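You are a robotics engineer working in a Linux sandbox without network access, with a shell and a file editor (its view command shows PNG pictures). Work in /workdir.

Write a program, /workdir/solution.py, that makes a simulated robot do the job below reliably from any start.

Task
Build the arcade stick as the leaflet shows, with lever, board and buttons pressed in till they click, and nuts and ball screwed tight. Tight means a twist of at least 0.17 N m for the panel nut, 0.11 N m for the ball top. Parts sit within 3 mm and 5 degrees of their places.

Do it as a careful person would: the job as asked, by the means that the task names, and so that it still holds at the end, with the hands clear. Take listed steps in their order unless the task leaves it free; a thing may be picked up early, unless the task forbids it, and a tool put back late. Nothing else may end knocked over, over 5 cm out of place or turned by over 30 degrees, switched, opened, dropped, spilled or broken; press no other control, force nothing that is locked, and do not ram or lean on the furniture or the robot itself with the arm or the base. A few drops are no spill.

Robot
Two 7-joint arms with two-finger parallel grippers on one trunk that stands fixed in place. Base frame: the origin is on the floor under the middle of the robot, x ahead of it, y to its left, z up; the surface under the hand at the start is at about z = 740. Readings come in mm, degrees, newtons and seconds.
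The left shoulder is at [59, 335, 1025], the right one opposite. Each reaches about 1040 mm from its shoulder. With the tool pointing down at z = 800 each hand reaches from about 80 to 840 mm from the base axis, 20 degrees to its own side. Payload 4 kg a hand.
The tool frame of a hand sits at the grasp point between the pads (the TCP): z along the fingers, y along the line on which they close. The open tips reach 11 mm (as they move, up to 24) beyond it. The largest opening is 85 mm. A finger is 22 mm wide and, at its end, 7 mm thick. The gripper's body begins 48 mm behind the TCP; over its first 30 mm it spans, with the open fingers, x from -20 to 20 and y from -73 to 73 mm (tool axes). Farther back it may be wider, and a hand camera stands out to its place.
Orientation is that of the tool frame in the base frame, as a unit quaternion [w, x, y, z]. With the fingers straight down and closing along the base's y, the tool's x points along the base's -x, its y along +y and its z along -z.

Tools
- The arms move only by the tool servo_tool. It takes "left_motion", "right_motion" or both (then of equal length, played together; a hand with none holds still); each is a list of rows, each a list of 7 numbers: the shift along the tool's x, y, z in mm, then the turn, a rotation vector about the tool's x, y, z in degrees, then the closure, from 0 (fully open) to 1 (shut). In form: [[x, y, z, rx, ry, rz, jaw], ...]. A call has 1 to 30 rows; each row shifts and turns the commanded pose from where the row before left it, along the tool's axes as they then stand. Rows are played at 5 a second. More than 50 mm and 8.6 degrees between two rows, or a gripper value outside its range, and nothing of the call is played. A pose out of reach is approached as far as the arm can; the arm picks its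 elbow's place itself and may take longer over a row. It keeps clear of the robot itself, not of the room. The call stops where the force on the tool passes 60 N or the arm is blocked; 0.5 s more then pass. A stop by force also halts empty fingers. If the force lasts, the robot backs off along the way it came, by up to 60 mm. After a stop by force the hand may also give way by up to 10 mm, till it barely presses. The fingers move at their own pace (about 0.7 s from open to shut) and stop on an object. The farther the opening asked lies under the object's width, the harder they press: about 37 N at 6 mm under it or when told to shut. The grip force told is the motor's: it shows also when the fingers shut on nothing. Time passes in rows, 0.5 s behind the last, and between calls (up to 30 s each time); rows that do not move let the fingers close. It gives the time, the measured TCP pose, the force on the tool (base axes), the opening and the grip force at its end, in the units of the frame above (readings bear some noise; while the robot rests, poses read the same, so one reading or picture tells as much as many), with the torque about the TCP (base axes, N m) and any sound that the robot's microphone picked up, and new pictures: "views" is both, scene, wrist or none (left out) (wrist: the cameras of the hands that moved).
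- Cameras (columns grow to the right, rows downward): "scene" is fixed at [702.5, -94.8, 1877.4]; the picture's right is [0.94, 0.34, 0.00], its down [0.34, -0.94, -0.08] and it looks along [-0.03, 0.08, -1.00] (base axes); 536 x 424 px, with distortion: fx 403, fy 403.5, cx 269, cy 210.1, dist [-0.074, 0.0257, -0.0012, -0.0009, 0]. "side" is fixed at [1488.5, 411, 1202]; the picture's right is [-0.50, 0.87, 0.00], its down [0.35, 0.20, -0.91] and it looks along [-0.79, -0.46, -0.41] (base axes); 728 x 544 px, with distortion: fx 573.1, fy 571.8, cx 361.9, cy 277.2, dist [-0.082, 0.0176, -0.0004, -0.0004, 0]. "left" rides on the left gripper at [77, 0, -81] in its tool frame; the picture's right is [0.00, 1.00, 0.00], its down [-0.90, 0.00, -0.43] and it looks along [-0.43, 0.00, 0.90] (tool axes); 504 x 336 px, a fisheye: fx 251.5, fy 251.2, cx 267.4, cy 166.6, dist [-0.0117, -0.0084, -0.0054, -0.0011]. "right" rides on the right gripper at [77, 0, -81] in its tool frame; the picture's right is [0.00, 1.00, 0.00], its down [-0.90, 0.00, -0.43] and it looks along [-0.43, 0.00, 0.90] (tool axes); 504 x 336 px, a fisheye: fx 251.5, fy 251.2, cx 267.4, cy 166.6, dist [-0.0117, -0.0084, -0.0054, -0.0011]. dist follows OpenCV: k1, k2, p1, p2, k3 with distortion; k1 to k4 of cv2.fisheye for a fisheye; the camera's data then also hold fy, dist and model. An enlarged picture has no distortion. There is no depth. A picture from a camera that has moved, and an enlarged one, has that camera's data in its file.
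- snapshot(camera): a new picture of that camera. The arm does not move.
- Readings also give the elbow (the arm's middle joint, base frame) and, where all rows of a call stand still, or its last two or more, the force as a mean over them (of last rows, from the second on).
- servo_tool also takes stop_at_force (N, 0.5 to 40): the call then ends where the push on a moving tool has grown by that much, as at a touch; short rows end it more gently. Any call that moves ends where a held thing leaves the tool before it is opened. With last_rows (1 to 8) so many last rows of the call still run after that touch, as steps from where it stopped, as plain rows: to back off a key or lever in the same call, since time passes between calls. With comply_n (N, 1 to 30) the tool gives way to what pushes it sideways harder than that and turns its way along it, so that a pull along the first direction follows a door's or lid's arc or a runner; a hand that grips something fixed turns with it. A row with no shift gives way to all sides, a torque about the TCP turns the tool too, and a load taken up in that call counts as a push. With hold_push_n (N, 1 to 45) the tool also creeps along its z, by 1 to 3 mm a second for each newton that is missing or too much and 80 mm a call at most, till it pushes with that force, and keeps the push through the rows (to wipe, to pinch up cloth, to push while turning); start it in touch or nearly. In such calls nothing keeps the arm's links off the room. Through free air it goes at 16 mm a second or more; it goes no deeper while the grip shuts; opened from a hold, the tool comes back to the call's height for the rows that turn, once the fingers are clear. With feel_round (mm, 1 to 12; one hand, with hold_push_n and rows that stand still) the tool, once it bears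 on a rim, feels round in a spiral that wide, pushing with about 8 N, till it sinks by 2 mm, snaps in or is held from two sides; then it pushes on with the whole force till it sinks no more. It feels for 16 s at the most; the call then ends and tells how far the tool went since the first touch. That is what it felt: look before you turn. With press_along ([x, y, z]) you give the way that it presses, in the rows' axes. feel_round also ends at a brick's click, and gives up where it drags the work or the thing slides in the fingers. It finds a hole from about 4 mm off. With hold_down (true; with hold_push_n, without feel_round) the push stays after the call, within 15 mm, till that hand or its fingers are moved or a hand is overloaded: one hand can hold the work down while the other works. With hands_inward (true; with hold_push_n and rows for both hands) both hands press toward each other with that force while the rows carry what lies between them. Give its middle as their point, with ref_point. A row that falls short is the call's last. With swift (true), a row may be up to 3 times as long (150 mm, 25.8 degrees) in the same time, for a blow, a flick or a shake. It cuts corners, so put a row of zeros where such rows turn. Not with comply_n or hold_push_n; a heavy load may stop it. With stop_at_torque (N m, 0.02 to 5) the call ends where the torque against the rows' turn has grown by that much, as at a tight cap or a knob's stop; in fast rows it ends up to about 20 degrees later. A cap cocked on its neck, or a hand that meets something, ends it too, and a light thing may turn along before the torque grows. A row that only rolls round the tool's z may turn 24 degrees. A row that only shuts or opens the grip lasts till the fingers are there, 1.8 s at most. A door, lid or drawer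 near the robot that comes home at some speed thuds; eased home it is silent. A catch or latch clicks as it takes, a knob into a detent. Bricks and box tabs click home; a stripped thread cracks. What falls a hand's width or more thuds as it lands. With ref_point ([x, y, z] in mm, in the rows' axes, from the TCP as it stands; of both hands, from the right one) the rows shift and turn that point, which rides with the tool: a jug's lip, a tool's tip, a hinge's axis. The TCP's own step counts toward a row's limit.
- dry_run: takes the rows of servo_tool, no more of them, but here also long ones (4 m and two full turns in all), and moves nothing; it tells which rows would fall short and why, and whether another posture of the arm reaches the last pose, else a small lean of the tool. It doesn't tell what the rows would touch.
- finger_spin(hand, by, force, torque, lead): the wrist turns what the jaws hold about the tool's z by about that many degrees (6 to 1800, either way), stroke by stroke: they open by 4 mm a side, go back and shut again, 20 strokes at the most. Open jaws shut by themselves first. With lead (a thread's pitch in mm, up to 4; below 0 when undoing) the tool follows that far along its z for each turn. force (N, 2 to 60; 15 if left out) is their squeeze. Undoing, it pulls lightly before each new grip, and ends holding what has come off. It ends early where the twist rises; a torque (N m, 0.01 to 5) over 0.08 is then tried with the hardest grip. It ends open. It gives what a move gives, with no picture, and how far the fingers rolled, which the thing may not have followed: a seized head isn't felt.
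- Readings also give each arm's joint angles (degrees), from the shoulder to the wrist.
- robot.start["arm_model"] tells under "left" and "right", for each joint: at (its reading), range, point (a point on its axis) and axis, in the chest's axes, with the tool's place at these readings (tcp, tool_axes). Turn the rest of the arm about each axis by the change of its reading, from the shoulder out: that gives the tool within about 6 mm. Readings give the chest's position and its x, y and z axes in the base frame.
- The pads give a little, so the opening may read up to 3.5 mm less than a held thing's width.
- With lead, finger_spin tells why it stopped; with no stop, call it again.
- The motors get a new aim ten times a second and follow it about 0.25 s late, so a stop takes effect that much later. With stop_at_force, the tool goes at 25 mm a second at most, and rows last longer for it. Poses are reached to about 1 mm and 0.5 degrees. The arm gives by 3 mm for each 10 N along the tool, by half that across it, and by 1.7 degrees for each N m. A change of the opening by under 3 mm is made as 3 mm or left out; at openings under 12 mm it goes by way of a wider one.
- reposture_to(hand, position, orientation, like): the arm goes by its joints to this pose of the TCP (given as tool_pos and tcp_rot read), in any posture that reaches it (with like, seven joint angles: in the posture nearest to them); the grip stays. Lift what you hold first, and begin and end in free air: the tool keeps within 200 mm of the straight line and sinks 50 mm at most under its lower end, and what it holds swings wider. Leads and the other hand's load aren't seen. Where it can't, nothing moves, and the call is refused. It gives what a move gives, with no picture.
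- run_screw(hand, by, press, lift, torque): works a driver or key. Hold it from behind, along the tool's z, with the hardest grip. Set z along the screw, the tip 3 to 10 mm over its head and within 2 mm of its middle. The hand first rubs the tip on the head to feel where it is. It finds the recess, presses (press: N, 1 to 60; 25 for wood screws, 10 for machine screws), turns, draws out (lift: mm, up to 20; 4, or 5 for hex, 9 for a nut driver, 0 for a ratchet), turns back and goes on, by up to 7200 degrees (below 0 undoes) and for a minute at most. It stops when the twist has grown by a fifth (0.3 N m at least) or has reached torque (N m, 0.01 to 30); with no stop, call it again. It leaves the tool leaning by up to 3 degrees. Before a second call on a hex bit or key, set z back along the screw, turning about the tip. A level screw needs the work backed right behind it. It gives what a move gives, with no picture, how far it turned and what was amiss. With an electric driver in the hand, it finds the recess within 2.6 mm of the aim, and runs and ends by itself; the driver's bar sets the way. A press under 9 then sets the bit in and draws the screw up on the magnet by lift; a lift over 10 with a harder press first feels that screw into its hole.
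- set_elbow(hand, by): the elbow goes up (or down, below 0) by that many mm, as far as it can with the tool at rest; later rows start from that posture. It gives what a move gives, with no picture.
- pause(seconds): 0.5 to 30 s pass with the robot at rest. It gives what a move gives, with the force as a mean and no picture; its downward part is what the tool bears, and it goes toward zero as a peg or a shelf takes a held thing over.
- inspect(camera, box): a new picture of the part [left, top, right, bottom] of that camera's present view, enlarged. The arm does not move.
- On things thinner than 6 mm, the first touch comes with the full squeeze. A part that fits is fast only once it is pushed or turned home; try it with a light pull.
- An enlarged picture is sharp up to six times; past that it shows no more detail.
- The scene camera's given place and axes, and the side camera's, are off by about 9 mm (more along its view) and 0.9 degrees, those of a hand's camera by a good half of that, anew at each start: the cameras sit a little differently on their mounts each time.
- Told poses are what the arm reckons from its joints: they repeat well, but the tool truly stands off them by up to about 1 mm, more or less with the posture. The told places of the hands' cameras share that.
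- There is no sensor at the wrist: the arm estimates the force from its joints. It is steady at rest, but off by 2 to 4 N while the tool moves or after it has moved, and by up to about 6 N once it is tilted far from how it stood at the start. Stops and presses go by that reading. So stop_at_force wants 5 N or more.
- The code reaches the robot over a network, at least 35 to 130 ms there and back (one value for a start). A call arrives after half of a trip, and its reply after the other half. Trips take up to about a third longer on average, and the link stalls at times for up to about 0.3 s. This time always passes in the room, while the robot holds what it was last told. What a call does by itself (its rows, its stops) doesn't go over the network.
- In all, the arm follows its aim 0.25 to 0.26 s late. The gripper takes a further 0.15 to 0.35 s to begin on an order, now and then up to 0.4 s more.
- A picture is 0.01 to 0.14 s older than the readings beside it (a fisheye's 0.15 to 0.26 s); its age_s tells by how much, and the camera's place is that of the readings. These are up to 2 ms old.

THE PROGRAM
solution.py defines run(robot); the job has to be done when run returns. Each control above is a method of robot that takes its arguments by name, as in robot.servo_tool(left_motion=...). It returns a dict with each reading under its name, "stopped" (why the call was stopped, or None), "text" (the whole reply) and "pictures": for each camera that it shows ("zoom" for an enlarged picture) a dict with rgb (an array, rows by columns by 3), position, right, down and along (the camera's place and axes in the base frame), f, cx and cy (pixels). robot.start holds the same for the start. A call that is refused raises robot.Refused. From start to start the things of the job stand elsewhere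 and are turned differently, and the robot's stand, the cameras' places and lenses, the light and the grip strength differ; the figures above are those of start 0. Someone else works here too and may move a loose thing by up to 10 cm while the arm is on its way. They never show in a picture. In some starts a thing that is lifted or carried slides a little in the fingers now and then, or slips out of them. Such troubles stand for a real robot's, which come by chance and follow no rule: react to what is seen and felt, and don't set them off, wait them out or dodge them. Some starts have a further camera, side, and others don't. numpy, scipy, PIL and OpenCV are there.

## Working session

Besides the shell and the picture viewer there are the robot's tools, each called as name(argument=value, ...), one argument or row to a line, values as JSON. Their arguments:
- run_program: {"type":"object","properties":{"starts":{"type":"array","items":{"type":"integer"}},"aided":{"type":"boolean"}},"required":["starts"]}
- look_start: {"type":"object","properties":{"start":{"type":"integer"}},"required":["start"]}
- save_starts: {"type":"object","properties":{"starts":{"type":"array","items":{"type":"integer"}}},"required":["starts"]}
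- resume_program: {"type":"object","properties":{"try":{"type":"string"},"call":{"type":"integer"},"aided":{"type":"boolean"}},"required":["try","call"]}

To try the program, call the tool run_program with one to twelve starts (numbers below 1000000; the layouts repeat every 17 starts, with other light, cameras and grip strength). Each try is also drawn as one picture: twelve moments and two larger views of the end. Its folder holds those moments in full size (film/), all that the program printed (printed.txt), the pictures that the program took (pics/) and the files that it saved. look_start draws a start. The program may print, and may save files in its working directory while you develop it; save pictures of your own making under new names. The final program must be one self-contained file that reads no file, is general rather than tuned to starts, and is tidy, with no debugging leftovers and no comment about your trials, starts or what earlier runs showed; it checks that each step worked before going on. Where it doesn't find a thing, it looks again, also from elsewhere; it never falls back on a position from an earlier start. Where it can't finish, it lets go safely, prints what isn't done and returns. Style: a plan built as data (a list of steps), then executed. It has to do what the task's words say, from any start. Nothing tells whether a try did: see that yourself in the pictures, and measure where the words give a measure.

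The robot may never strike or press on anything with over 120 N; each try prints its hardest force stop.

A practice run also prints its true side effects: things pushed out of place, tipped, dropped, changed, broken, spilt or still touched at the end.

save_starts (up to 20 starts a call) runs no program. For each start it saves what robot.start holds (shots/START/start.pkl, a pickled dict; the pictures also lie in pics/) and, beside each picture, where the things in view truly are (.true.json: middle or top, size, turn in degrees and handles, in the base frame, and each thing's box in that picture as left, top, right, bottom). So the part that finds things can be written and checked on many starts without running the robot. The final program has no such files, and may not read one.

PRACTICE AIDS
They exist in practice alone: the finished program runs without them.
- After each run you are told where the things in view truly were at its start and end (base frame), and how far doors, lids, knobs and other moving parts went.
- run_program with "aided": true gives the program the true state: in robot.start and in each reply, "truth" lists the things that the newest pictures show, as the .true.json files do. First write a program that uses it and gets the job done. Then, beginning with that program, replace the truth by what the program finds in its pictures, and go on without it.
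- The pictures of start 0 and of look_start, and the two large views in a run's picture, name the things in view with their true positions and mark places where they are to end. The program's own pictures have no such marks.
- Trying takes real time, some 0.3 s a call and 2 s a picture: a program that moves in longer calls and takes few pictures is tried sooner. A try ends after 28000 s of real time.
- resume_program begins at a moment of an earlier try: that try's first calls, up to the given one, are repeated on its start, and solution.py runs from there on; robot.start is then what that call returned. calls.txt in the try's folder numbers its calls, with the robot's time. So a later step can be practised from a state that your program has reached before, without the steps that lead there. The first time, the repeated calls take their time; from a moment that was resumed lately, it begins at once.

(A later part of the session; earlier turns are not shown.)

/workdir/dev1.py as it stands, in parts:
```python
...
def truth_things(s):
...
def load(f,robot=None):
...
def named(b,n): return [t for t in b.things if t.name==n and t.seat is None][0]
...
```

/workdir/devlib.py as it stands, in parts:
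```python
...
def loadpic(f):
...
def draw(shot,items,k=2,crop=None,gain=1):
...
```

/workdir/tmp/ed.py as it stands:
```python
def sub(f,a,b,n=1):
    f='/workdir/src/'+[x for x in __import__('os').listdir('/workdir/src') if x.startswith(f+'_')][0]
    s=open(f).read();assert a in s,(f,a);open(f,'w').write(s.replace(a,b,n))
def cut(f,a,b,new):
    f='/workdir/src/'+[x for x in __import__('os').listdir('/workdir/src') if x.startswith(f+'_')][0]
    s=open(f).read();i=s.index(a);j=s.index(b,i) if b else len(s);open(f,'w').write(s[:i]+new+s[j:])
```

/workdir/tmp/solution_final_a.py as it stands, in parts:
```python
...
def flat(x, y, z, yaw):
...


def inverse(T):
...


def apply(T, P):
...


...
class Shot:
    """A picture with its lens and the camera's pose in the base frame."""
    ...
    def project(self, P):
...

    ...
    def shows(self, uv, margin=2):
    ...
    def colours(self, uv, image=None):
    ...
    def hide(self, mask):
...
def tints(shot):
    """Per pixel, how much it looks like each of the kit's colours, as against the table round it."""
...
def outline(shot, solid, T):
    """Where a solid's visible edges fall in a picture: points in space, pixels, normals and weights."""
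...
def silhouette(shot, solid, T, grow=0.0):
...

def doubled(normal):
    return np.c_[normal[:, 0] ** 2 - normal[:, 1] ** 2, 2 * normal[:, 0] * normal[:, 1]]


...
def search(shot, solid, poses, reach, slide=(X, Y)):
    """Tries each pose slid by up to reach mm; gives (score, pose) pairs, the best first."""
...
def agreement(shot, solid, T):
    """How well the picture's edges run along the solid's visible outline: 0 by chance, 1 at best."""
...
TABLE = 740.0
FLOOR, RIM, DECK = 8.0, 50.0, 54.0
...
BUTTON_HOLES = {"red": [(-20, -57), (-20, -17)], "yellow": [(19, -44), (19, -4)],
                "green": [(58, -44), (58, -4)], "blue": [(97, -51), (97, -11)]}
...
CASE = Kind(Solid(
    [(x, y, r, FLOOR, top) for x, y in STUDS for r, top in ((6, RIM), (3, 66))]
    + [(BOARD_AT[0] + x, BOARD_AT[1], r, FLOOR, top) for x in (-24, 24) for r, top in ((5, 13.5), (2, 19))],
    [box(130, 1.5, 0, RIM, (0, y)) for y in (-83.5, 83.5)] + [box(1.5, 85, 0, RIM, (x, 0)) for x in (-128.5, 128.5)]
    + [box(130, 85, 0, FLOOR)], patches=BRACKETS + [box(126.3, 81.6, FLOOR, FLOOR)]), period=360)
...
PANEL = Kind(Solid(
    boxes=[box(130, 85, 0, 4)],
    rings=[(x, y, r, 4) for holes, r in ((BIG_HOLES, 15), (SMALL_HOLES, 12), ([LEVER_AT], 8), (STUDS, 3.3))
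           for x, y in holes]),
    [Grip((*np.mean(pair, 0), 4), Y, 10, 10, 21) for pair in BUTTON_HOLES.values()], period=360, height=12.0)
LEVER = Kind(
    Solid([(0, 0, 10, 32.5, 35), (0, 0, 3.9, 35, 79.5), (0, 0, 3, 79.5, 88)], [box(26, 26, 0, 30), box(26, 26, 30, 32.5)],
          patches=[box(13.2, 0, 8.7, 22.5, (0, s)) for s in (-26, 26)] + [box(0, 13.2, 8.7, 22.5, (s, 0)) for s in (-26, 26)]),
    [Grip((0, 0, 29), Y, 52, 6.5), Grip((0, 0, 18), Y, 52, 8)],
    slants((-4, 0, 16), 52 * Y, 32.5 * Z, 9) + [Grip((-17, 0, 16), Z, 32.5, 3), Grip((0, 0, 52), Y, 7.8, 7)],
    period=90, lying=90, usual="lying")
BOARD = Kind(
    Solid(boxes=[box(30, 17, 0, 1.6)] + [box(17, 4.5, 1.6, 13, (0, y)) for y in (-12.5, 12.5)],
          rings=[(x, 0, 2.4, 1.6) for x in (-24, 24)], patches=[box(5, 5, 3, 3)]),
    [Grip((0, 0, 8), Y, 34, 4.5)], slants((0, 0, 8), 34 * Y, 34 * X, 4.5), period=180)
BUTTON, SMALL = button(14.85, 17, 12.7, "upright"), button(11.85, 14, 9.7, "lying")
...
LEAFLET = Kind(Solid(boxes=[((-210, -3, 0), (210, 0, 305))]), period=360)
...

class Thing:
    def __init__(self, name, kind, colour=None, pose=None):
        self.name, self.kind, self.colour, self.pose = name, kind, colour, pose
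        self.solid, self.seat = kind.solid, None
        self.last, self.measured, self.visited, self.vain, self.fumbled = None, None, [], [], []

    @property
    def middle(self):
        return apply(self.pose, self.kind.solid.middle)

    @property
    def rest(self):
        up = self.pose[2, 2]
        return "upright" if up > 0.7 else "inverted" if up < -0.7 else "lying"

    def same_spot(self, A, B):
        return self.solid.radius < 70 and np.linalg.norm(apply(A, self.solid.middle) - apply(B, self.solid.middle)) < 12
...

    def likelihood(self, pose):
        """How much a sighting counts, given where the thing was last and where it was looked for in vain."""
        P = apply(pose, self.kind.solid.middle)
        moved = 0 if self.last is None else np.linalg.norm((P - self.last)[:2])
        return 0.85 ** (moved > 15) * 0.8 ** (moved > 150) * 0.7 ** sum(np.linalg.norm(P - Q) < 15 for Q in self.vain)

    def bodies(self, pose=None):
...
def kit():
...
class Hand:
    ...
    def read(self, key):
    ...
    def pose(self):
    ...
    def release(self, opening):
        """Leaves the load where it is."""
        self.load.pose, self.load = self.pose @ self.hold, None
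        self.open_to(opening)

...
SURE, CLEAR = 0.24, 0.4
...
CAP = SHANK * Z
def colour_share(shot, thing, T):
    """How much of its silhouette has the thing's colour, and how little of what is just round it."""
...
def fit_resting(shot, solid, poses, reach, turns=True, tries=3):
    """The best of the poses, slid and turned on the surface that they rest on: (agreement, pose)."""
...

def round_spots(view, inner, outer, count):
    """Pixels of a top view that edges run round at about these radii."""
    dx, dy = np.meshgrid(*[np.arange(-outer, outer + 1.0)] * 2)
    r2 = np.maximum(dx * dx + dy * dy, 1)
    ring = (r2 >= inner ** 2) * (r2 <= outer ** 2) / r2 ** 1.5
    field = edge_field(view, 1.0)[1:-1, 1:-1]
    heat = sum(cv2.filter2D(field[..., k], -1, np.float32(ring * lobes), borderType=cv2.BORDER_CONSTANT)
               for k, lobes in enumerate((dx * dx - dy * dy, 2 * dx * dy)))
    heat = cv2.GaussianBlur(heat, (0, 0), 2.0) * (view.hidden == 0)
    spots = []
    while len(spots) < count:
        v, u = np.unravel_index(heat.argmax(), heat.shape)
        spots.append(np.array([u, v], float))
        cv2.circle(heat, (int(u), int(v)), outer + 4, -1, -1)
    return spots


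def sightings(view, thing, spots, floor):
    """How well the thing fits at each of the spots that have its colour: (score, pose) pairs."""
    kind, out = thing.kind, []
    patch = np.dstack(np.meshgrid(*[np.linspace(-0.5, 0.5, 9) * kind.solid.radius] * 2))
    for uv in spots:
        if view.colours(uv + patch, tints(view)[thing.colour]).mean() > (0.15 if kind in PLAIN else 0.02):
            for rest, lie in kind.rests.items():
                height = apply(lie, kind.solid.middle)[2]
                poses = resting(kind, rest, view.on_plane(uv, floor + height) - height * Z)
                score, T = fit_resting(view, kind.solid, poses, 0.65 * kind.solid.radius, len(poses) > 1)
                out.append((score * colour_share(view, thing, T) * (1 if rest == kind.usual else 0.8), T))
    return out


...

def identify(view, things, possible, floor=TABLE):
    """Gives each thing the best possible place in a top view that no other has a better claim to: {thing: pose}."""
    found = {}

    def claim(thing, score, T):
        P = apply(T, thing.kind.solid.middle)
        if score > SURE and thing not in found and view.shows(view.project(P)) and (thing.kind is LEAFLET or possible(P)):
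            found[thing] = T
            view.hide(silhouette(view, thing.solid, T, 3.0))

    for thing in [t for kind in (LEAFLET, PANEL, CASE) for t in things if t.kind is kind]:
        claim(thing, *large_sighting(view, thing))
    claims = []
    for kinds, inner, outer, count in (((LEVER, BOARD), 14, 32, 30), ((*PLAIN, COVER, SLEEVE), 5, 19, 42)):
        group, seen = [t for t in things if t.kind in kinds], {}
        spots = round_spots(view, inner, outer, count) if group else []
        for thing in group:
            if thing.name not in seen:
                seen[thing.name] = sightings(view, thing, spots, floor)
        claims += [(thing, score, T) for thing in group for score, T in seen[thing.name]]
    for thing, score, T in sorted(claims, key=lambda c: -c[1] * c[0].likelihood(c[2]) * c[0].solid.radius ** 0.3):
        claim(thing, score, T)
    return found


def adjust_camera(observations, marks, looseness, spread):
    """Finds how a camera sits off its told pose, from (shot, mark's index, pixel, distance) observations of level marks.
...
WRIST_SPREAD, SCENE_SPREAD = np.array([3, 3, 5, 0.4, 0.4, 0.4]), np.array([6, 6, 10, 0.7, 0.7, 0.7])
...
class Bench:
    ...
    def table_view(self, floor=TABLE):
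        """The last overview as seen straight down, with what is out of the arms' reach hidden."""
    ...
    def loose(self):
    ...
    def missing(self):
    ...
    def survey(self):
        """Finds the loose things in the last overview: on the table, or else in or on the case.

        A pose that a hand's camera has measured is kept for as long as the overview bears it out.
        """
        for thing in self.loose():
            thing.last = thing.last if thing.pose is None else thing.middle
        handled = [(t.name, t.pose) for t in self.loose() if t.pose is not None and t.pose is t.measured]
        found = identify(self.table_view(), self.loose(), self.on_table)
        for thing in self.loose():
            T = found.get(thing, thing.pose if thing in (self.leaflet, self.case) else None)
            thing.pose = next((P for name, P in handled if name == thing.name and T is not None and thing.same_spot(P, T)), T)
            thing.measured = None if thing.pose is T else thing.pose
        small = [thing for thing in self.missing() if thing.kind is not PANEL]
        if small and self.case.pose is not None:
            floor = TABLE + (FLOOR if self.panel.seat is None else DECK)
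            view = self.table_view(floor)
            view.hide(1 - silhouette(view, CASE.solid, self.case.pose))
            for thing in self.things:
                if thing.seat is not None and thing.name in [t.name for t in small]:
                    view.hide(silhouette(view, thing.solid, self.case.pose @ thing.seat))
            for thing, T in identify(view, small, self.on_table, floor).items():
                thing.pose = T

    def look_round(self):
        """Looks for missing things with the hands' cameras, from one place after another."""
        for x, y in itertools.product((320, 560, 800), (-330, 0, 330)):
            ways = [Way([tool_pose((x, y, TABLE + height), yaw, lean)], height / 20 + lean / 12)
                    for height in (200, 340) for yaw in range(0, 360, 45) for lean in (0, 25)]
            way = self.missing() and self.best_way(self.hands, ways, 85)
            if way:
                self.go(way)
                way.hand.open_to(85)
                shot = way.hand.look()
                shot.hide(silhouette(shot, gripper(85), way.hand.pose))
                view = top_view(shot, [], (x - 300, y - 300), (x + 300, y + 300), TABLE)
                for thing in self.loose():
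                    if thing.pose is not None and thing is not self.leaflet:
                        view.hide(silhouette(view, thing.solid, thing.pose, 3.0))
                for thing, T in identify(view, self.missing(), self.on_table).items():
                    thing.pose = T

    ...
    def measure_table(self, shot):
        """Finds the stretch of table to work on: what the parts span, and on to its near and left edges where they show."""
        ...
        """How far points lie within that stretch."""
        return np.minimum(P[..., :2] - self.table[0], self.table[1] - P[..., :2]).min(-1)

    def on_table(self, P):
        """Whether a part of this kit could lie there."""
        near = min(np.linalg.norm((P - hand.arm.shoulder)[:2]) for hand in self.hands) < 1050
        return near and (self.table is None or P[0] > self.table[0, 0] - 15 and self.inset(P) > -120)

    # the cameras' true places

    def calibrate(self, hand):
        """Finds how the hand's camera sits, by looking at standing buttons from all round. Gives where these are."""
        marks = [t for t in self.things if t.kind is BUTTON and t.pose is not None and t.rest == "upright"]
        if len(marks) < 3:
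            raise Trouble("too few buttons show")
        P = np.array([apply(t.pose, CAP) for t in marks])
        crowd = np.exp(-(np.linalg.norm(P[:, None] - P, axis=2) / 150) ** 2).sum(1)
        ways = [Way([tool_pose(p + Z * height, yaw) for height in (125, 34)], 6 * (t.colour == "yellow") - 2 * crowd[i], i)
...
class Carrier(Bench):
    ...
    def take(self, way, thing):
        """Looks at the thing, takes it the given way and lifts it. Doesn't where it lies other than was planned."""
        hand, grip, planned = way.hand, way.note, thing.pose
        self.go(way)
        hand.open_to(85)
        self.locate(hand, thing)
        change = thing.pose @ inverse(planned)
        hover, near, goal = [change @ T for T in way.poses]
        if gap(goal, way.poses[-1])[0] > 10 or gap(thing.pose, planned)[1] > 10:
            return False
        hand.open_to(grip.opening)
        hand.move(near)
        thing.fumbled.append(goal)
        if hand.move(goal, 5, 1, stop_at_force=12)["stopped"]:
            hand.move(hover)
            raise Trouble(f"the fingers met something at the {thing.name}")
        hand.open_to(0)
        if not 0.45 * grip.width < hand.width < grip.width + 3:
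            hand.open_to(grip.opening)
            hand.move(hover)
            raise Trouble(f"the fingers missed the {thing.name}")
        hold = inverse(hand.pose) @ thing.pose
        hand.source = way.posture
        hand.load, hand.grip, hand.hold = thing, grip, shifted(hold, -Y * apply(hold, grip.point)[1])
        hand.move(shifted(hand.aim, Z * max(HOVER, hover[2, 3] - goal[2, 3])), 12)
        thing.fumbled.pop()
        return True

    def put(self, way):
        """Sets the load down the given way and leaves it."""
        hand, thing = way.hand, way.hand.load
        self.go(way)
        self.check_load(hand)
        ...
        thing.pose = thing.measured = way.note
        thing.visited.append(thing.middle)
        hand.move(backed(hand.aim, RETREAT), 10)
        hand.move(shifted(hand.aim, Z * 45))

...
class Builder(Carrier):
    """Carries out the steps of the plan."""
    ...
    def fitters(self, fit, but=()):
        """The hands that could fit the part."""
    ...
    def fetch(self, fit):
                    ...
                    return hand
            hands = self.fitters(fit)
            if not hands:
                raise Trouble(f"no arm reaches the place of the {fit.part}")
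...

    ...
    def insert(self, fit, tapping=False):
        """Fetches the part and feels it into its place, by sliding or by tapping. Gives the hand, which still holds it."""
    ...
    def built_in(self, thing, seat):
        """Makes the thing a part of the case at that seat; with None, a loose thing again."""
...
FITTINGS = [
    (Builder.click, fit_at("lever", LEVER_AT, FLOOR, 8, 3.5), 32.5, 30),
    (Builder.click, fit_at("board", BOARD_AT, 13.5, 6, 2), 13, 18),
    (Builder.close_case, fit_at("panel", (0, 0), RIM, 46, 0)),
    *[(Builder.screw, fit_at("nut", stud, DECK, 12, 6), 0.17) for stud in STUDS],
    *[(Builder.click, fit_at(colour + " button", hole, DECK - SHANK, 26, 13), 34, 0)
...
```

```bash
cd /workdir && cat > tmp/rf.py <<'E'
exec(open('/workdir/dev1.py').read())
def overview(run,n):
    return [loadpic(glob.glob(f'/workdir/runs/{run}/pics/{n+i:03d}_*.png')[0]) for i in range(10)]
def state(run,n,done):
    """bench as at the start, then with the case as in overview n and the first fittings done"""
    s=int(run.split('start')[1])
    class R: start=pickle.load(open(f'/workdir/shots/{s%17}/start.pkl','rb'))
    b=Builder(R);b.overview=overview(run,8);b.survey()
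    tt=[t for t in truth_things(s) if t.kind is BUTTON];scene=Shot(b.overview[0])
    marks=[(t,apply(min(tt,key=lambda u:np.linalg.norm(u.middle-t.middle)).pose,CAP)) for t in b.things if t.kind is BUTTON and t.pose is not None]
    seen=[(scene,i,scene.project(apply(t.pose,CAP)),None) for i,(t,_) in enumerate(marks)]
    b.scene_fix=adjust_camera(seen,np.array([p for _,p in marks]),.1,SCENE_SPREAD)[0];b.survey();b.measure_table(Shot(b.overview[0],b.scene_fix))
    b.overview=overview(run,n)
    for _,fit,*_ in FITTINGS[:done]: b.built_in(named(b,fit.part),fit.seat)
    return b
E
cat > tmp/t1.py <<'E'
exec(open('/workdir/tmp/rf.py').read())
ims=[]
for run,n,done,name,case,last in (('064_start130',208,0,'lever',(649,263,-93),(680,280,880)),('064_start137',840,15,'sleeve',(584,157,-175),(228,108,840))):
    b=state(run,n,done);b.case.pose=flat(*case[:2],740,case[2]);t=named(b,name);t.pose=None;t.last=np.array(last,float)
    print(b.table)
    _s=sightings
    def sightings(view,thing,spots,floor):
        o=_s(view,thing,spots,floor)
        if thing.name==name: print(floor,[(round(s,2),apply(T,thing.solid.middle).round().tolist()) for s,T in sorted(o,key=lambda p:-p[0])[:6]])
        return o
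    b.survey();sightings=_s
    print(name,t.pose is not None and t.middle)
    v=b.table_view();P=(670,274,780) if name=='lever' else (274,58,747)
    ims.append(draw(v,[],400,(P,70)))
    if name=='sleeve':
        for a in range(0,180,15):
            s,T=fit_resting(v,t.solid,[flat(274,58,740,a)@t.kind.rests['lying']],8);print(a,round(s,2),round(colour_share(v,t,T),2),end='; ')
        uv=v.project(np.array(P,float));print('spot',np.linalg.norm(np.array(round_spots(v,5,19,42))-uv,axis=1).round())
        u,w=uv.astype(int);print(v.rgb[w,u],v.rgb[w+30,u-30])
cv2.imwrite('tmp/m.png',np.hstack(ims))
E
OMP_NUM_THREADS=1 python3 tmp/t1.py
```

```text
## survey [] 
## survey []  leaflet>13@[712, -226, 873]u case>19@[708, 97, 773]u panel>19@[1013, 147, 754]u lever>17@[1028, -59, 766]l board>18@[890, -39, 746]u sleeve>20@[440, -190, 760]u dust cover>23@[387, 206, 746]u ball>22@[479, 328, 755]u nut>23@[322, 36, 745]u small button>20@[542, 28, 753]l red button>22@[417, 63, 756]u yellow button>21@[656, 348, 756]u green button>22@[476, 255, 756]u blue button>23@[409, 267, 756]u nut>21@[547, 90, 745]u small button>20@[544, -52, 753]l red button>21@[367, -157, 756]u yellow button>22@[397, -40, 756]u green button>21@[491, 180, 756]u blue button>23@[303, -48, 756]u
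[[ 265.41 -196.96]
 [1167.99  454.73]]
740.0 [(0.57, [197.0, 203.0, 766.0]), (0.41, [247.0, 224.0, 766.0]), (0.3, [607.0, 443.0, 784.0]), (0.29, [226.0, 215.0, 784.0]), (0.25, [614.0, 424.0, 766.0]), (0.24, [225.0, 13.0, 766.0])]
## survey []  case>177@[649, 263, 773]u lever>656@[607, 443, 784]u yellow button>82@[476, -16, 756]u
lever [606.62 443.08 784.  ]
## survey [] 
## survey []  leaflet>17@[640, -212, 873]u case>22@[671, 95, 773]u panel>23@[967, 155, 754]u lever>21@[965, -229, 766]l board>22@[754, -62, 746]u sleeve>23@[228, 108, 760]u dust cover>24@[568, 304, 746]u ball>25@[337, -74, 755]u nut>24@[684, 214, 745]u small button>23@[370, -13, 753]l red button>21@[443, -61, 756]u yellow button>23@[384, 138, 756]u green button>23@[376, 255, 756]u blue button>22@[307, 28, 756]u nut>23@[480, 159, 745]u small button>21@[574, -38, 753]l red button>23@[444, 313, 756]u yellow button>22@[467, 82, 756]u green button>21@[614, -86, 756]u blue button>23@[239, -40, 756]u
[[ 214.51 -264.64]
 [1116.01  456.08]]
740.0 [(0.27, [348.0, -72.0, 760.0]), (0.25, [334.0, -69.0, 747.0])]
794.0 [(0.43, [597.0, 224.0, 801.0]), (0.31, [591.0, 179.0, 814.0]), (0.31, [588.0, 215.0, 814.0]), (0.17, [600.0, 180.0, 801.0]), (0.01, [614.0, 195.0, 814.0]), (0.0, [621.0, 208.0, 801.0])]
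## survey []  leaflet>56@[641, -268, 873]u case>106@[585, 157, 773]u sleeve>390@[597, 224, 801]l
sleeve [597.35 223.64 801.  ]
0 0.27 1.0; 15 0.4 1.0; 30 0.76 1.0; 45 0.78 1.0; 60 0.56 1.0; 75 0.35 1.0; 90 0.2 1.0; 105 0.26 1.0; 120 0.22 1.0; 135 0.29 1.0; 150 0.3 1.0; 165 0.07 0.99; spot [236. 253. 272. 286. 324. 312. 452. 355. 366. 386. 151. 750. 821. 686. 857. 516. 206. 380. 517. 881. 417. 519. 478. 612. 778. 601. 801. 471. 267. 618. 594. 309. 561. 601. 470. 337. 497. 566. 411.
 621. 426. 896.]
[256.02 111.82  99.29] [203.88 160.5  122.52]
```

View /workdir/tmp/m.png

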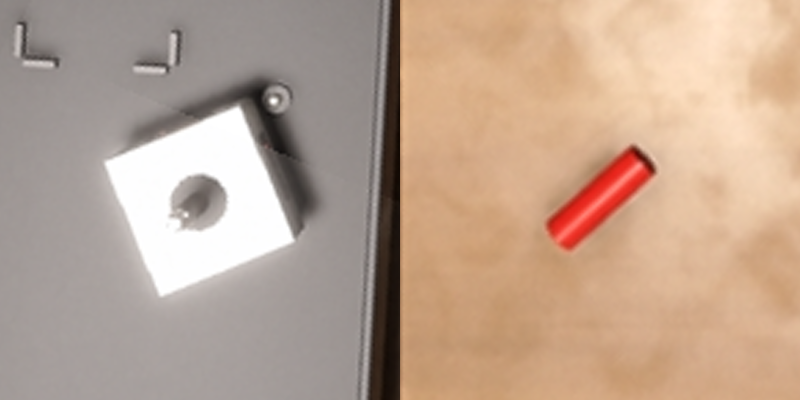

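```bash
cd /workdir && cat >> tmp/rf.py <<'E'
def situations():
    out=[]
    for f in sorted(glob.glob('/workdir/runs/0[56]*/log.txt')):
        run=f.split('/')[-2];cp=None;seen=set();tr=None
        for l in open(f):
            if l.startswith('## checkpoint'): cp=l.split()[2]
            if l.startswith('## TROUBLE'): tr=l[11:].strip()[:70]
            m=re.search(r'snapshot camera=scene.* pic(\d+)',l)
            if m and cp and tr and (cp,tr) not in seen:
                seen.add((cp,tr));call=int(l.split()[0])
                sc=sorted(int(os.path.basename(p).split('_')[0]) for p in glob.glob(f'/workdir/runs/{run}/pics/*_scene.png'))[1:]
                calls=[int(x.split()[0]) for x in open(f) if 'snapshot camera=scene' in x]
                out.append((run,cp,sc[calls.index(call)],tr))
    return out
def bench(run,cp,n,tr):
    if isinstance(cp,tuple):
        done,name,case,last=cp;b=state(run,n,done);b.case.pose=flat(*case[:2],740,case[2]);t=named(b,name);t.pose=None;t.last=np.array(last,float);return b
    b=load(f'/workdir/runs/{run}/{cp}.pkl');b.overview=overview(run,n)
    for t in b.things:
        for k,v in (('vain',[]),('fumbled',[]),('visited',[]),('last',None),('measured',None)):
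            if not hasattr(t,k): setattr(t,k,v)
    if any(t.seat is not None for t in b.things): t=[t for t in b.things if t.seat is not None][0];b.built_in(t,t.seat)
    return b
SIT=situations()+[('064_start130',(0,'lever',(649,263,-93),(680,280,880)),208,'lever in case'),('064_start137',(15,'sleeve',(584,157,-175),(228,108,840)),840,'sleeve lying')]
def trace(*a,**k): pass
E
cat > tmp/t2.py <<'E'
exec(open('/workdir/tmp/rf.py').read())
def one(sit):
    b=bench(*sit);b.survey();v=b.table_view()
    tab={}
    for t in b.loose():
        if t.pose is not None and t.solid.radius<70:
            s=agreement(v,t.solid,t.pose)*colour_share(v,t,t.pose)*(1 if t.rest==t.kind.usual else .8);tab[t.name]=min(s,tab.get(t.name,9))
    floor=TABLE+(FLOOR if b.panel.seat is None else DECK);v=b.table_view(floor);v.hide(1-silhouette(v,CASE.solid,b.case.pose))
    for t in b.things:
        if t.seat is not None and t.kind is not PANEL: v.hide(silhouette(v,t.solid,b.case.pose@t.seat))
    o=''
    for t in {t.name:t for t in b.loose() if t.solid.radius<70}.values():
        sp=round_spots(v,14,32,15) if t.kind in(LEVER,BOARD) else round_spots(v,5,19,20)
        s=max([s for s,_ in sightings(v,t,sp,floor)] or [0])
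        if s>.24 or tab.get(t.name,0)<.5: o+=f' {t.name[:5]} {tab.get(t.name,0):.2f}/{s:.2f}'
    return f'{sit[0]} {str(sit[1])[:4]} {sit[3][-42:]:42}'+o
import multiprocessing as mp
with mp.get_context('fork').Pool(2) as p:
    for r in p.imap(one,SIT): print(r,flush=True)
E
OMP_NUM_THREADS=1 OPENBLAS_NUM_THREADS=1 timeout 570 python3 tmp/t2.py; cat runs/05[34]*/log.txt runs/06*/log.txt | grep '^## locate' | sed 's/\(red\|green\|blue\|yellow\) button/button/;s/small button/small/;s/dust cover/cover/' | awk '{print $3,$4}' | sort -k1,1 -k2,2n | awk '{if($1!=k){printf "\n%s:",$1;k=$1;n=0} if(n++<9)printf " %s",$2}'
```

```text
050_start101 s1 e out the small button is not where it was dust  0.90/0.27 small 0.39/0.00
050_start101 s3 it the board the board is not where it was small 0.39/0.00
050_start101 s3 ard the green button is nowhere to be seen small 0.39/0.00
050_start102 s1 set the case out the case did not slide    dust  0.89/0.24 small 0.38/0.00
050_start102 s16 utton the small button is not where it was small 0.57/0.48
050_start103 s1 out the nut has slipped out of the fingers
050_start103 s2 r the lever has slipped out of the fingers dust  0.87/0.26
050_start103 s19 e ball the lever has come out of its clips
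053_start105 s2 it the lever the lever is not where it was dust  0.89/0.24
053_start106 s3 d the board has slipped out of the fingers board 0.00/0.00 dust  0.50/0.40 small 0.48/0.07
054_start108 s18  the dust cover does not go into its place
054_start109 s8  red button has slipped out of the fingers dust  0.90/0.42 small 0.42/0.35 red b 0.46/0.00
054_start109 s15 mall button has slipped out of the fingers dust  0.89/0.26 small 0.42/0.40
054_start110 s2 it the lever the lever is not where it was dust  0.86/0.27
054_start110 s3 d the board has slipped out of the fingers dust  0.87/0.27
054_start110 s5 nut the nut has slipped out of the fingers dust  0.86/0.35 small 0.64/0.35
054_start110 s8 d button the fingers missed the red button dust  0.86/0.38 small 0.63/0.56
054_start110 s19 e ball the ball does not go onto the shaft
054_start111 s16  button no arm can get at the small button small 0.42/0.43
054_start112 s4 el the panel does not lie true on the case dust  0.90/0.33 small 0.36/0.50
054_start113 s8 d button the fingers missed the red button dust  0.88/0.44 small 0.50/0.39
054_start114 s6 nut the nut has slipped out of the fingers dust  0.89/0.36 small 0.55/0.30 nut 0.83/0.26
054_start114 s18  the dust cover does not go into its place
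054_start115 s18  the dust cover does not go into its place
054_start115 s19 e ball the lever has come out of its clips
054_start116 s15  button no arm can get at the small button small 0.39/0.68
061_start117 s7  button the red button is not where it was dust  0.85/0.43 small 0.41/0.28
062_start127 s2 fit the lever the fingers missed the lever dust  0.90/0.39 small 0.48/0.00
062_start128 s2 it the lever the lever is not where it was dust  0.89/0.30 small 0.50/0.00
064_start130 (0,  lever in case                              lever 0.30/0.65 dust  0.88/0.30 small 0.50/0.29
064_start137 (15, sleeve lying                               sleev 0.37/0.00

ball: 0.87 0.93 0.97 0.97 0.97 0.97 0.97 0.97 0.97
board: 0.80 0.82 0.83 0.83 0.84 0.84 0.84 0.84 0.84
button: 0.49 0.55 0.57 0.72 0.82 0.82 0.84 0.85 0.85
case: 0.50 0.50 0.52 0.55 0.55 0.55 0.55 0.55 0.63
cover: 0.73 0.74 0.74 0.75 0.76 0.79 0.80 0.80 0.82
lever: 0.48 0.61 0.63 0.67 0.68 0.69 0.70 0.71 0.72
nut: 0.77 0.77 0.78 0.85 0.87 0.87 0.88 0.88 0.89
panel: 0.92 0.93 0.93 0.93 0.93 0.94 0.94 0.94 0.95
sleeve: 0.92 0.92 0.92 0.92 0.93 0.94 0.94 0.95 0.95
small: 0.51 0.55 0.62 0.62 0.62 0.63 0.64 0.64 0.65
```

```bash
cd /workdir && cp -r src tmp/src_final_a && python3 - <<'E'
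import sys;sys.path.insert(0,'tmp')
from ed import sub
# known edges
sub('d','''def doubled(normal):''','''def tracing(shot, solid, T, pixels):
    """The strips, so many pixels to each side, along which a solid's visible edges run."""
    mask, uv = np.zeros(shot.hidden.shape, np.uint8), outline(shot, solid, T)[1]
    for point in np.clip(uv, -3000, 3000).round().astype(int).tolist():
        cv2.circle(mask, point, math.ceil(pixels), 1, -1)
    return mask


def doubled(normal):''')
# things
sub('e','''        self.solid, self.seat = kind.solid, None
''','''        self.solid, self.seat, self.astray = kind.solid, None, False
''')
sub('e','''class Thing:
''','''class Thing:
    """One thing of the kit.

    seat: its pose in the case, once built in. astray: it was lifted and has not been set down on the table since.
    last: where it was known to be. measured: its pose, if a hand's camera gave it.
    visited, vain: where it was set down, and looked for in vain. fumbled: tool poses that failed to hold it.
    """

''')
sub('e','''    def likelihood(self, pose):
        """How much a sighting counts, given where the thing was last and where it was looked for in vain."""
        P = apply(pose, self.kind.solid.middle)
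        moved = 0 if self.last is None else np.linalg.norm((P - self.last)[:2])
        return 0.85 ** (moved > 15) * 0.8 ** (moved > 150) * 0.7 ** sum(np.linalg.norm(P - Q) < 15 for Q in self.vain)
''','''    def trust(self, pose):
        """How much a sighting counts, given where the thing was looked for in vain."""
        return 0.65 ** sum(np.linalg.norm((apply(pose, self.kind.solid.middle) - P)[:2]) < 15 for P in self.vain)

    def likelihood(self, pose):
        """The same, given also where it was last."""
        moved = 0 if self.last is None else np.linalg.norm((apply(pose, self.kind.solid.middle) - self.last)[:2])
        return 0.85 ** (moved > 15) * 0.8 ** (moved > 150) * 0.8 ** (moved > 300) * self.trust(pose)
''')
sub('f','''        self.load.pose, self.load = self.pose @ self.hold, None
''','''        thing, self.load = self.load, None
        thing.pose, thing.last = self.pose @ self.hold, self.pose[:3, 3]
''')
# spots
sub('g','''def round_spots(view, inner, outer, count):''','''def peaks(heat, spacing, count):
    spots = []
    while len(spots) < count:
        v, u = np.unravel_index(heat.argmax(), heat.shape)
        spots.append(np.array([u, v], float))
        cv2.circle(heat, (int(u), int(v)), spacing, -1, -1)
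    return spots


def round_spots(view, inner, outer, count):''')
sub('g','''    heat = cv2.GaussianBlur(heat, (0, 0), 2.0) * (view.hidden == 0)
    spots = []
    while len(spots) < count:
        v, u = np.unravel_index(heat.argmax(), heat.shape)
        spots.append(np.array([u, v], float))
        cv2.circle(heat, (int(u), int(v)), outer + 4, -1, -1)
    return spots
''','''    return peaks(cv2.GaussianBlur(heat, (0, 0), 2.0) * (view.hidden == 0), outer + 4, count)
''')
sub('g','''    """How well the thing fits at each of the spots that have its colour: (score, pose) pairs."""
    kind, out = thing.kind, []
''','''    """How well the thing fits at the spots that have its colour, and at other blobs of it: (score, pose) pairs."""
    kind, tint, out = thing.kind, tints(view)[thing.colour], []
    blobs = peaks(cv2.GaussianBlur(tint, (0, 0), 6.0), 28, 10) if thing.colour in BUTTON_HOLES else []
''')
sub('g','''    for uv in spots:
        if view.colours(uv + patch, tints(view)[thing.colour]).mean()''','''    for uv in spots + [uv for uv in blobs if np.linalg.norm(uv - spots, axis=1).min() > 10]:
        if view.colours(uv + patch, tint).mean()''')
sub('g','''def identify(view, things, possible, floor=TABLE):
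    """Gives each thing the best possible place in a top view that no other has a better claim to: {thing: pose}."""''',
'''def identify(view, things, possible, floor=TABLE):
    """Gives each thing the best possible place in a top view that no other has more claim to: {thing: (weight, pose)}."""''')
sub('g','''        if score > SURE and thing not in found and view.shows(view.project(P)) and (thing.kind is LEAFLET or possible(P)):
            found[thing] = T
''','''        free = thing not in found and view.shows(view.project(P))
        if free and score * thing.trust(T) > SURE and (thing.kind is LEAFLET or possible(P)):
            found[thing] = score * thing.likelihood(T), T
''')
sub('h','''        """Finds the loose things in the last overview: on the table, or else in or on the case.
''','''        """Finds the loose things in the last overview: on the table; those that are astray, also in or on the case.
''')
sub('h','''            thing.last = thing.last if thing.pose is None else thing.middle
''','''            thing.last = thing.last if thing.pose is None or thing.astray else thing.middle
''')
sub('h','''            T = found.get(thing, thing.pose if thing in (self.leaflet, self.case) else None)
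''','''            T = found[thing][1] if thing in found else thing.pose if thing in (self.leaflet, self.case) else None
''')
sub('h','''        small = [thing for thing in self.missing() if thing.kind is not PANEL]
        if small and self.case.pose is not None:
''','''        strays = [thing for thing in self.loose() if thing.astray and thing.kind is not PANEL]
        if strays:
''')
sub('h','''            view.hide(1 - silhouette(view, CASE.solid, self.case.pose))
''','''            view.hide(1 - silhouette(view, CASE.solid, self.case.pose, 15.0))
            view.hide(tracing(view, self.case.solid, self.case.pose, 2))
''')
sub('h','''thing.name in [t.name for t in small]:''','''thing.colour in [t.colour for t in strays]:''')
sub('h','''            for thing, T in identify(view, small, self.on_table, floor).items():
                thing.pose = T
''','''            for thing, (weight, T) in identify(view, strays, self.on_case, floor).items():
                thing.pose = thing.pose if thing in found and found[thing][0] > weight else T
''')
sub('h','''                for thing, T in identify(view, self.missing(), self.on_table).items():''','''                for thing, (_, T) in identify(view, self.missing(), self.on_table).items():''')
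sub('h','''    # the cameras' true places
''','''    def on_case(self, P):
        return (np.abs(apply(inverse(self.case.pose), P))[:2] < (130, 85)).all()

    # the cameras' true places
''')
sub('i','''        hand.source = way.posture
''','''        hand.source, thing.astray = way.posture, True
''')
sub('i','''        thing.visited.append(thing.middle)
''','''        thing.astray = False
        thing.visited.append(thing.middle)
''')
sub('j','''            hands = self.fitters(fit)
''','''            hands = self.fitters(fit, [thing])
''')
E
cat > tmp/t3.py <<'E'
exec(open('/workdir/tmp/rf.py').read())
def one(sit):
    b=bench(*sit);log=[]
    for t in b.loose(): t.astray=t.solid.radius<70;t.last=t.last if t.pose is None else t.middle
    global identify
    _i=identify
    def identify(v,th,p,floor=TABLE):
        f=_i(v,th,p,floor);log.append(f);return f
    b.survey();identify=_i
    o=''.join(f' {t.name[:5]} {log[0].get(t,[0])[0]:.2f}/{log[1].get(t,[0])[0]:.2f}'+(f'@{apply(inverse(b.case.pose)@log[1][t][1],t.solid.middle)[:2].round()}' if t in log[1] else '') for t in b.loose() if t.solid.radius<70 and (t in log[1] or t not in log[0] or t.name in sit[3][-25:]))
    return f'{sit[0][-3:]} {str(sit[1])[:4]} {sit[3][-32:]:32}'+o
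import multiprocessing as mp
with mp.get_context('fork').Pool(2) as p:
    for r in p.imap(one,SIT): print(r,flush=True)
E
OMP_NUM_THREADS=1 OPENBLAS_NUM_THREADS=1 timeout 570 python3 tmp/t3.py
```

```text
101 s1 small button is not where it was
101 s3 rd the board is not where it was board 0.42/0.00
101 s3 een button is nowhere to be seen
102 s1  case out the case did not slide
102 s16 small button is not where it was small 0.57/0.22@[ 94. -51.]
103 s1 t has slipped out of the fingers
103 s2 r has slipped out of the fingers
103 s19  lever has come out of its clips
105 s2 er the lever is not where it was lever 0.46/0.00
106 s3 d has slipped out of the fingers board 0.00/0.00
108 s18 cover does not go into its place
109 s8 n has slipped out of the fingers small 0.42/0.26@[124. -31.] yello 0.91/0.18@[127.  55.] small 0.42/0.22@[126.  34.]
109 s15 n has slipped out of the fingers small 0.42/0.28@[-109.   57.] small 0.49/0.21@[ 64. -74.]
110 s2 er the lever is not where it was lever 0.36/0.00
110 s3 d has slipped out of the fingers
110 s5 t has slipped out of the fingers
110 s8 he fingers missed the red button red b 0.93/0.00
110 s19  ball does not go onto the shaft
111 s16  arm can get at the small button small 0.42/0.21@[ -0. -66.]
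112 s4 el does not lie true on the case dust  0.90/0.18@[-30. -18.] small 0.49/0.25@[-117.   82.] small 0.58/0.21@[ 50. -72.]
113 s8 he fingers missed the red button dust  0.88/0.17@[ 82. -34.] small 0.59/0.17@[-115.   84.] small 0.50/0.17@[93. 84.] red b 0.77/0.00
114 s6 t has slipped out of the fingers small 0.55/0.21@[ 16. -76.] nut 0.83/0.18@[-123.  -81.] small 0.57/0.27@[ 60. -77.]
114 s18 cover does not go into its place dust  0.89/0.27@[56. -4.]
115 s18 cover does not go into its place
115 s19  lever has come out of its clips
116 s15  arm can get at the small button small 0.34/0.19@[-119.   81.] small 0.39/0.15@[ 96. -46.]
117 s7 e red button is not where it was dust  0.85/0.27@[ 76. -53.] small 0.55/0.24@[-122.   57.]
127 s2 ver the fingers missed the lever lever 0.87/0.00
128 s2 er the lever is not where it was lever 0.39/0.00
130 (0,  lever in case                    lever 0.20/0.65@[-12.  20.] dust  0.88/0.23@[115.  75.]
137 (15, sleeve lying                     sleev 0.57/0.00
```

```bash
cd /workdir && wc -l src/*.py && diff -ru tmp/src_final_a src | grep -v pyc | head -400
```

```text
    99 src/a_geom.py
    83 src/b_kin.py
   134 src/c_shot.py
   239 src/d_solid.py
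   164 src/e_parts.py
   334 src/f_hand.py
   178 src/g_sight.py
   280 src/h_bench.py
   284 src/i_carry.py
   415 src/j_build.py
    46 src/k_plan.py
  2256 total
diff -ru tmp/src_final_a/d_solid.py src/d_solid.py
--- tmp/src_final_a/d_solid.py	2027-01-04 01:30:49.490275643 +0000
+++ src/d_solid.py	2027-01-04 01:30:49.519541921 +0000
@@ -127,6 +127,14 @@
     return mask
 
 
+def tracing(shot, solid, T, pixels):
+    """The strips, so many pixels to each side, along which a solid's visible edges run."""
+    mask, uv = np.zeros(shot.hidden.shape, np.uint8), outline(shot, solid, T)[1]
+    for point in np.clip(uv, -3000, 3000).round().astype(int).tolist():
+        cv2.circle(mask, point, math.ceil(pixels), 1, -1)
+    return mask
+
+
 def doubled(normal):
     return np.c_[normal[:, 0] ** 2 - normal[:, 1] ** 2, 2 * normal[:, 0] * normal[:, 1]]
 
diff -ru tmp/src_final_a/e_parts.py src/e_parts.py
--- tmp/src_final_a/e_parts.py	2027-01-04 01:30:49.490301853 +0000
+++ src/e_parts.py	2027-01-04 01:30:49.520949481 +0000
@@ -90,9 +90,16 @@
 
 
 class Thing:
+    """One thing of the kit.
+
+    seat: its pose in the case, once built in. astray: it was lifted and has not been set down on the table since.
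+    last: where it was known to be. measured: its pose, if a hand's camera gave it.
+    visited, vain: where it was set down, and looked for in vain. fumbled: tool poses that failed to hold it.
+    """
+
     def __init__(self, name, kind, colour=None, pose=None):
         self.name, self.kind, self.colour, self.pose = name, kind, colour, pose
-        self.solid, self.seat = kind.solid, None
+        self.solid, self.seat, self.astray = kind.solid, None, False
         self.last, self.measured, self.visited, self.vain, self.fumbled = None, None, [], [], []
 
     @property
@@ -116,11 +123,14 @@
         self.vain.append(self.middle)
         self.measured = None
 
+    def trust(self, pose):
+        """How much a sighting counts, given where the thing was looked for in vain."""
+        return 0.65 ** sum(np.linalg.norm((apply(pose, self.kind.solid.middle) - P)[:2]) < 15 for P in self.vain)
+
     def likelihood(self, pose):
-        """How much a sighting counts, given where the thing was last and where it was looked for in vain."""
-        P = apply(pose, self.kind.solid.middle)
-        moved = 0 if self.last is None else np.linalg.norm((P - self.last)[:2])
-        return 0.85 ** (moved > 15) * 0.8 ** (moved > 150) * 0.7 ** sum(np.linalg.norm(P - Q) < 15 for Q in self.vain)
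+        """The same, given also where it was last."""
+        moved = 0 if self.last is None else np.linalg.norm((apply(pose, self.kind.solid.middle) - self.last)[:2])
+        return 0.85 ** (moved > 15) * 0.8 ** (moved > 150) * 0.8 ** (moved > 300) * self.trust(pose)
 
     def bodies(self, pose=None):
         """The solids that it stands in the way with."""
diff -ru tmp/src_final_a/f_hand.py src/f_hand.py
--- tmp/src_final_a/f_hand.py	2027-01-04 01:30:49.490498493 +0000
+++ src/f_hand.py	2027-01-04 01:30:49.521443251 +0000
@@ -313,7 +313,8 @@
 
     def release(self, opening):
         """Leaves the load where it is."""
-        self.load.pose, self.load = self.pose @ self.hold, None
+        thing, self.load = self.load, None
+        thing.pose, thing.last = self.pose @ self.hold, self.pose[:3, 3]
         self.open_to(opening)
 
     def look(self, P=None, half=60.0):
diff -ru tmp/src_final_a/g_sight.py src/g_sight.py
--- tmp/src_final_a/g_sight.py	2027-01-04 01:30:49.490448333 +0000
+++ src/g_sight.py	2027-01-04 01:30:49.524071871 +0000
@@ -59,6 +59,15 @@
     return max(options, key=lambda T: sum(score for score, _ in search(shot, CASE_MARKS, [T], 4)))
 
 
+def peaks(heat, spacing, count):
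+    spots = []
+    while len(spots) < count:
+        v, u = np.unravel_index(heat.argmax(), heat.shape)
+        spots.append(np.array([u, v], float))
+        cv2.circle(heat, (int(u), int(v)), spacing, -1, -1)
+    return spots
+
+
 def round_spots(view, inner, outer, count):
     """Pixels of a top view that edges run round at about these radii."""
     dx, dy = np.meshgrid(*[np.arange(-outer, outer + 1.0)] * 2)
@@ -67,21 +76,16 @@
     field = edge_field(view, 1.0)[1:-1, 1:-1]
     heat = sum(cv2.filter2D(field[..., k], -1, np.float32(ring * lobes), borderType=cv2.BORDER_CONSTANT)
                for k, lobes in enumerate((dx * dx - dy * dy, 2 * dx * dy)))
-    heat = cv2.GaussianBlur(heat, (0, 0), 2.0) * (view.hidden == 0)
-    spots = []
-    while len(spots) < count:
-        v, u = np.unravel_index(heat.argmax(), heat.shape)
-        spots.append(np.array([u, v], float))
-        cv2.circle(heat, (int(u), int(v)), outer + 4, -1, -1)
-    return spots
+    return peaks(cv2.GaussianBlur(heat, (0, 0), 2.0) * (view.hidden == 0), outer + 4, count)
 
 
 def sightings(view, thing, spots, floor):
-    """How well the thing fits at each of the spots that have its colour: (score, pose) pairs."""
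-    kind, out = thing.kind, []
+    """How well the thing fits at the spots that have its colour, and at other blobs of it: (score, pose) pairs."""
+    kind, tint, out = thing.kind, tints(view)[thing.colour], []
+    blobs = peaks(cv2.GaussianBlur(tint, (0, 0), 6.0), 28, 10) if thing.colour in BUTTON_HOLES else []
     patch = np.dstack(np.meshgrid(*[np.linspace(-0.5, 0.5, 9) * kind.solid.radius] * 2))
-    for uv in spots:
-        if view.colours(uv + patch, tints(view)[thing.colour]).mean() > (0.15 if kind in PLAIN else 0.02):
+    for uv in spots + [uv for uv in blobs if np.linalg.norm(uv - spots, axis=1).min() > 10]:
+        if view.colours(uv + patch, tint).mean() > (0.15 if kind in PLAIN else 0.02):
             for rest, lie in kind.rests.items():
                 height = apply(lie, kind.solid.middle)[2]
                 poses = resting(kind, rest, view.on_plane(uv, floor + height) - height * Z)
@@ -106,13 +110,14 @@
 
 
 def identify(view, things, possible, floor=TABLE):
-    """Gives each thing the best possible place in a top view that no other has a better claim to: {thing: pose}."""
+    """Gives each thing the best possible place in a top view that no other has more claim to: {thing: (weight, pose)}."""
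     found = {}
 
     def claim(thing, score, T):
         P = apply(T, thing.kind.solid.middle)
-        if score > SURE and thing not in found and view.shows(view.project(P)) and (thing.kind is LEAFLET or possible(P)):
-            found[thing] = T
+        free = thing not in found and view.shows(view.project(P))
+        if free and score * thing.trust(T) > SURE and (thing.kind is LEAFLET or possible(P)):
+            found[thing] = score * thing.likelihood(T), T
             view.hide(silhouette(view, thing.solid, T, 3.0))
 
     for thing in [t for kind in (LEAFLET, PANEL, CASE) for t in things if t.kind is kind]:
diff -ru tmp/src_final_a/h_bench.py src/h_bench.py
--- tmp/src_final_a/h_bench.py	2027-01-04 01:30:49.490632833 +0000
+++ src/h_bench.py	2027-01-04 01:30:49.528225881 +0000
@@ -73,28 +73,29 @@
         return [thing for thing in self.loose() if thing.pose is None]
 
     def survey(self):
-        """Finds the loose things in the last overview: on the table, or else in or on the case.
+        """Finds the loose things in the last overview: on the table; those that are astray, also in or on the case.
 
         A pose that a hand's camera has measured is kept for as long as the overview bears it out.
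         """
         for thing in self.loose():
-            thing.last = thing.last if thing.pose is None else thing.middle
+            thing.last = thing.last if thing.pose is None or thing.astray else thing.middle
         handled = [(t.name, t.pose) for t in self.loose() if t.pose is not None and t.pose is t.measured]
         found = identify(self.table_view(), self.loose(), self.on_table)
         for thing in self.loose():
-            T = found.get(thing, thing.pose if thing in (self.leaflet, self.case) else None)
+            T = found[thing][1] if thing in found else thing.pose if thing in (self.leaflet, self.case) else None
             thing.pose = next((P for name, P in handled if name == thing.name and T is not None and thing.same_spot(P, T)), T)
             thing.measured = None if thing.pose is T else thing.pose
-        small = [thing for thing in self.missing() if thing.kind is not PANEL]
-        if small and self.case.pose is not None:
+        strays = [thing for thing in self.loose() if thing.astray and thing.kind is not PANEL]
+        if strays:
             floor = TABLE + (FLOOR if self.panel.seat is None else DECK)
             view = self.table_view(floor)
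-            view.hide(1 - silhouette(view, CASE.solid, self.case.pose))
+            view.hide(1 - silhouette(view, CASE.solid, self.case.pose, 15.0))
+            view.hide(tracing(view, self.case.solid, self.case.pose, 2))
             for thing in self.things:
-                if thing.seat is not None and thing.name in [t.name for t in small]:
+                if thing.seat is not None and thing.colour in [t.colour for t in strays]:
                     view.hide(silhouette(view, thing.solid, self.case.pose @ thing.seat))
-            for thing, T in identify(view, small, self.on_table, floor).items():
-                thing.pose = T
+            for thing, (weight, T) in identify(view, strays, self.on_case, floor).items():
+                thing.pose = thing.pose if thing in found and found[thing][0] > weight else T
         trace("survey", [t.name for t in self.missing()], report_moves(self))
 
     def look_round(self):
@@ -112,7 +113,7 @@
                 for thing in self.loose():
                     if thing.pose is not None and thing is not self.leaflet:
                         view.hide(silhouette(view, thing.solid, thing.pose, 3.0))
-                for thing, T in identify(view, self.missing(), self.on_table).items():
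+                for thing, (_, T) in identify(view, self.missing(), self.on_table).items():
                     thing.pose = T
                 trace("look round", x, y, [t.name for t in self.missing()], shot=view, items=[(t.solid, t.pose) for t in self.loose() if t.pose is not None])
 
@@ -151,6 +152,9 @@
         near = min(np.linalg.norm((P - hand.arm.shoulder)[:2]) for hand in self.hands) < 1050
         return near and (self.table is None or P[0] > self.table[0, 0] - 15 and self.inset(P) > -120)
 
+    def on_case(self, P):
+        return (np.abs(apply(inverse(self.case.pose), P))[:2] < (130, 85)).all()
+
     # the cameras' true places
 
     def calibrate(self, hand):
diff -ru tmp/src_final_a/i_carry.py src/i_carry.py
--- tmp/src_final_a/i_carry.py	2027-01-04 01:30:49.490678133 +0000
+++ src/i_carry.py	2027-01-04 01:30:49.529091531 +0000
@@ -85,7 +85,7 @@
             hand.move(hover)
             raise Trouble(f"the fingers missed the {thing.name}")
         hold = inverse(hand.pose) @ thing.pose
-        hand.source = way.posture
+        hand.source, thing.astray = way.posture, True
         hand.load, hand.grip, hand.hold = thing, grip, shifted(hold, -Y * apply(hold, grip.point)[1])
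         hand.move(shifted(hand.aim, Z * max(HOVER, hover[2, 3] - goal[2, 3])), 12)
         thing.fumbled.pop()
@@ -101,6 +101,7 @@
         hand.move(shifted(goal, -Z * 8), 3, 1, stop_at_force=7)
         hand.release(hand.grip.opening)
         thing.pose = thing.measured = way.note
+        thing.astray = False
         thing.visited.append(thing.middle)
         hand.move(backed(hand.aim, RETREAT), 10)
         hand.move(shifted(hand.aim, Z * 45))
diff -ru tmp/src_final_a/j_build.py src/j_build.py
--- tmp/src_final_a/j_build.py	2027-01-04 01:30:49.490701763 +0000
+++ src/j_build.py	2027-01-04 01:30:49.529838341 +0000
@@ -134,7 +134,7 @@
             for hand in self.hands:
                 if hand.load is thing:
                     return hand
-            hands = self.fitters(fit)
+            hands = self.fitters(fit, [thing])
             if not hands:
                 raise Trouble(f"no arm reaches the place of the {fit.part}")
             way = self.plan_take(thing, fit, hands)
```

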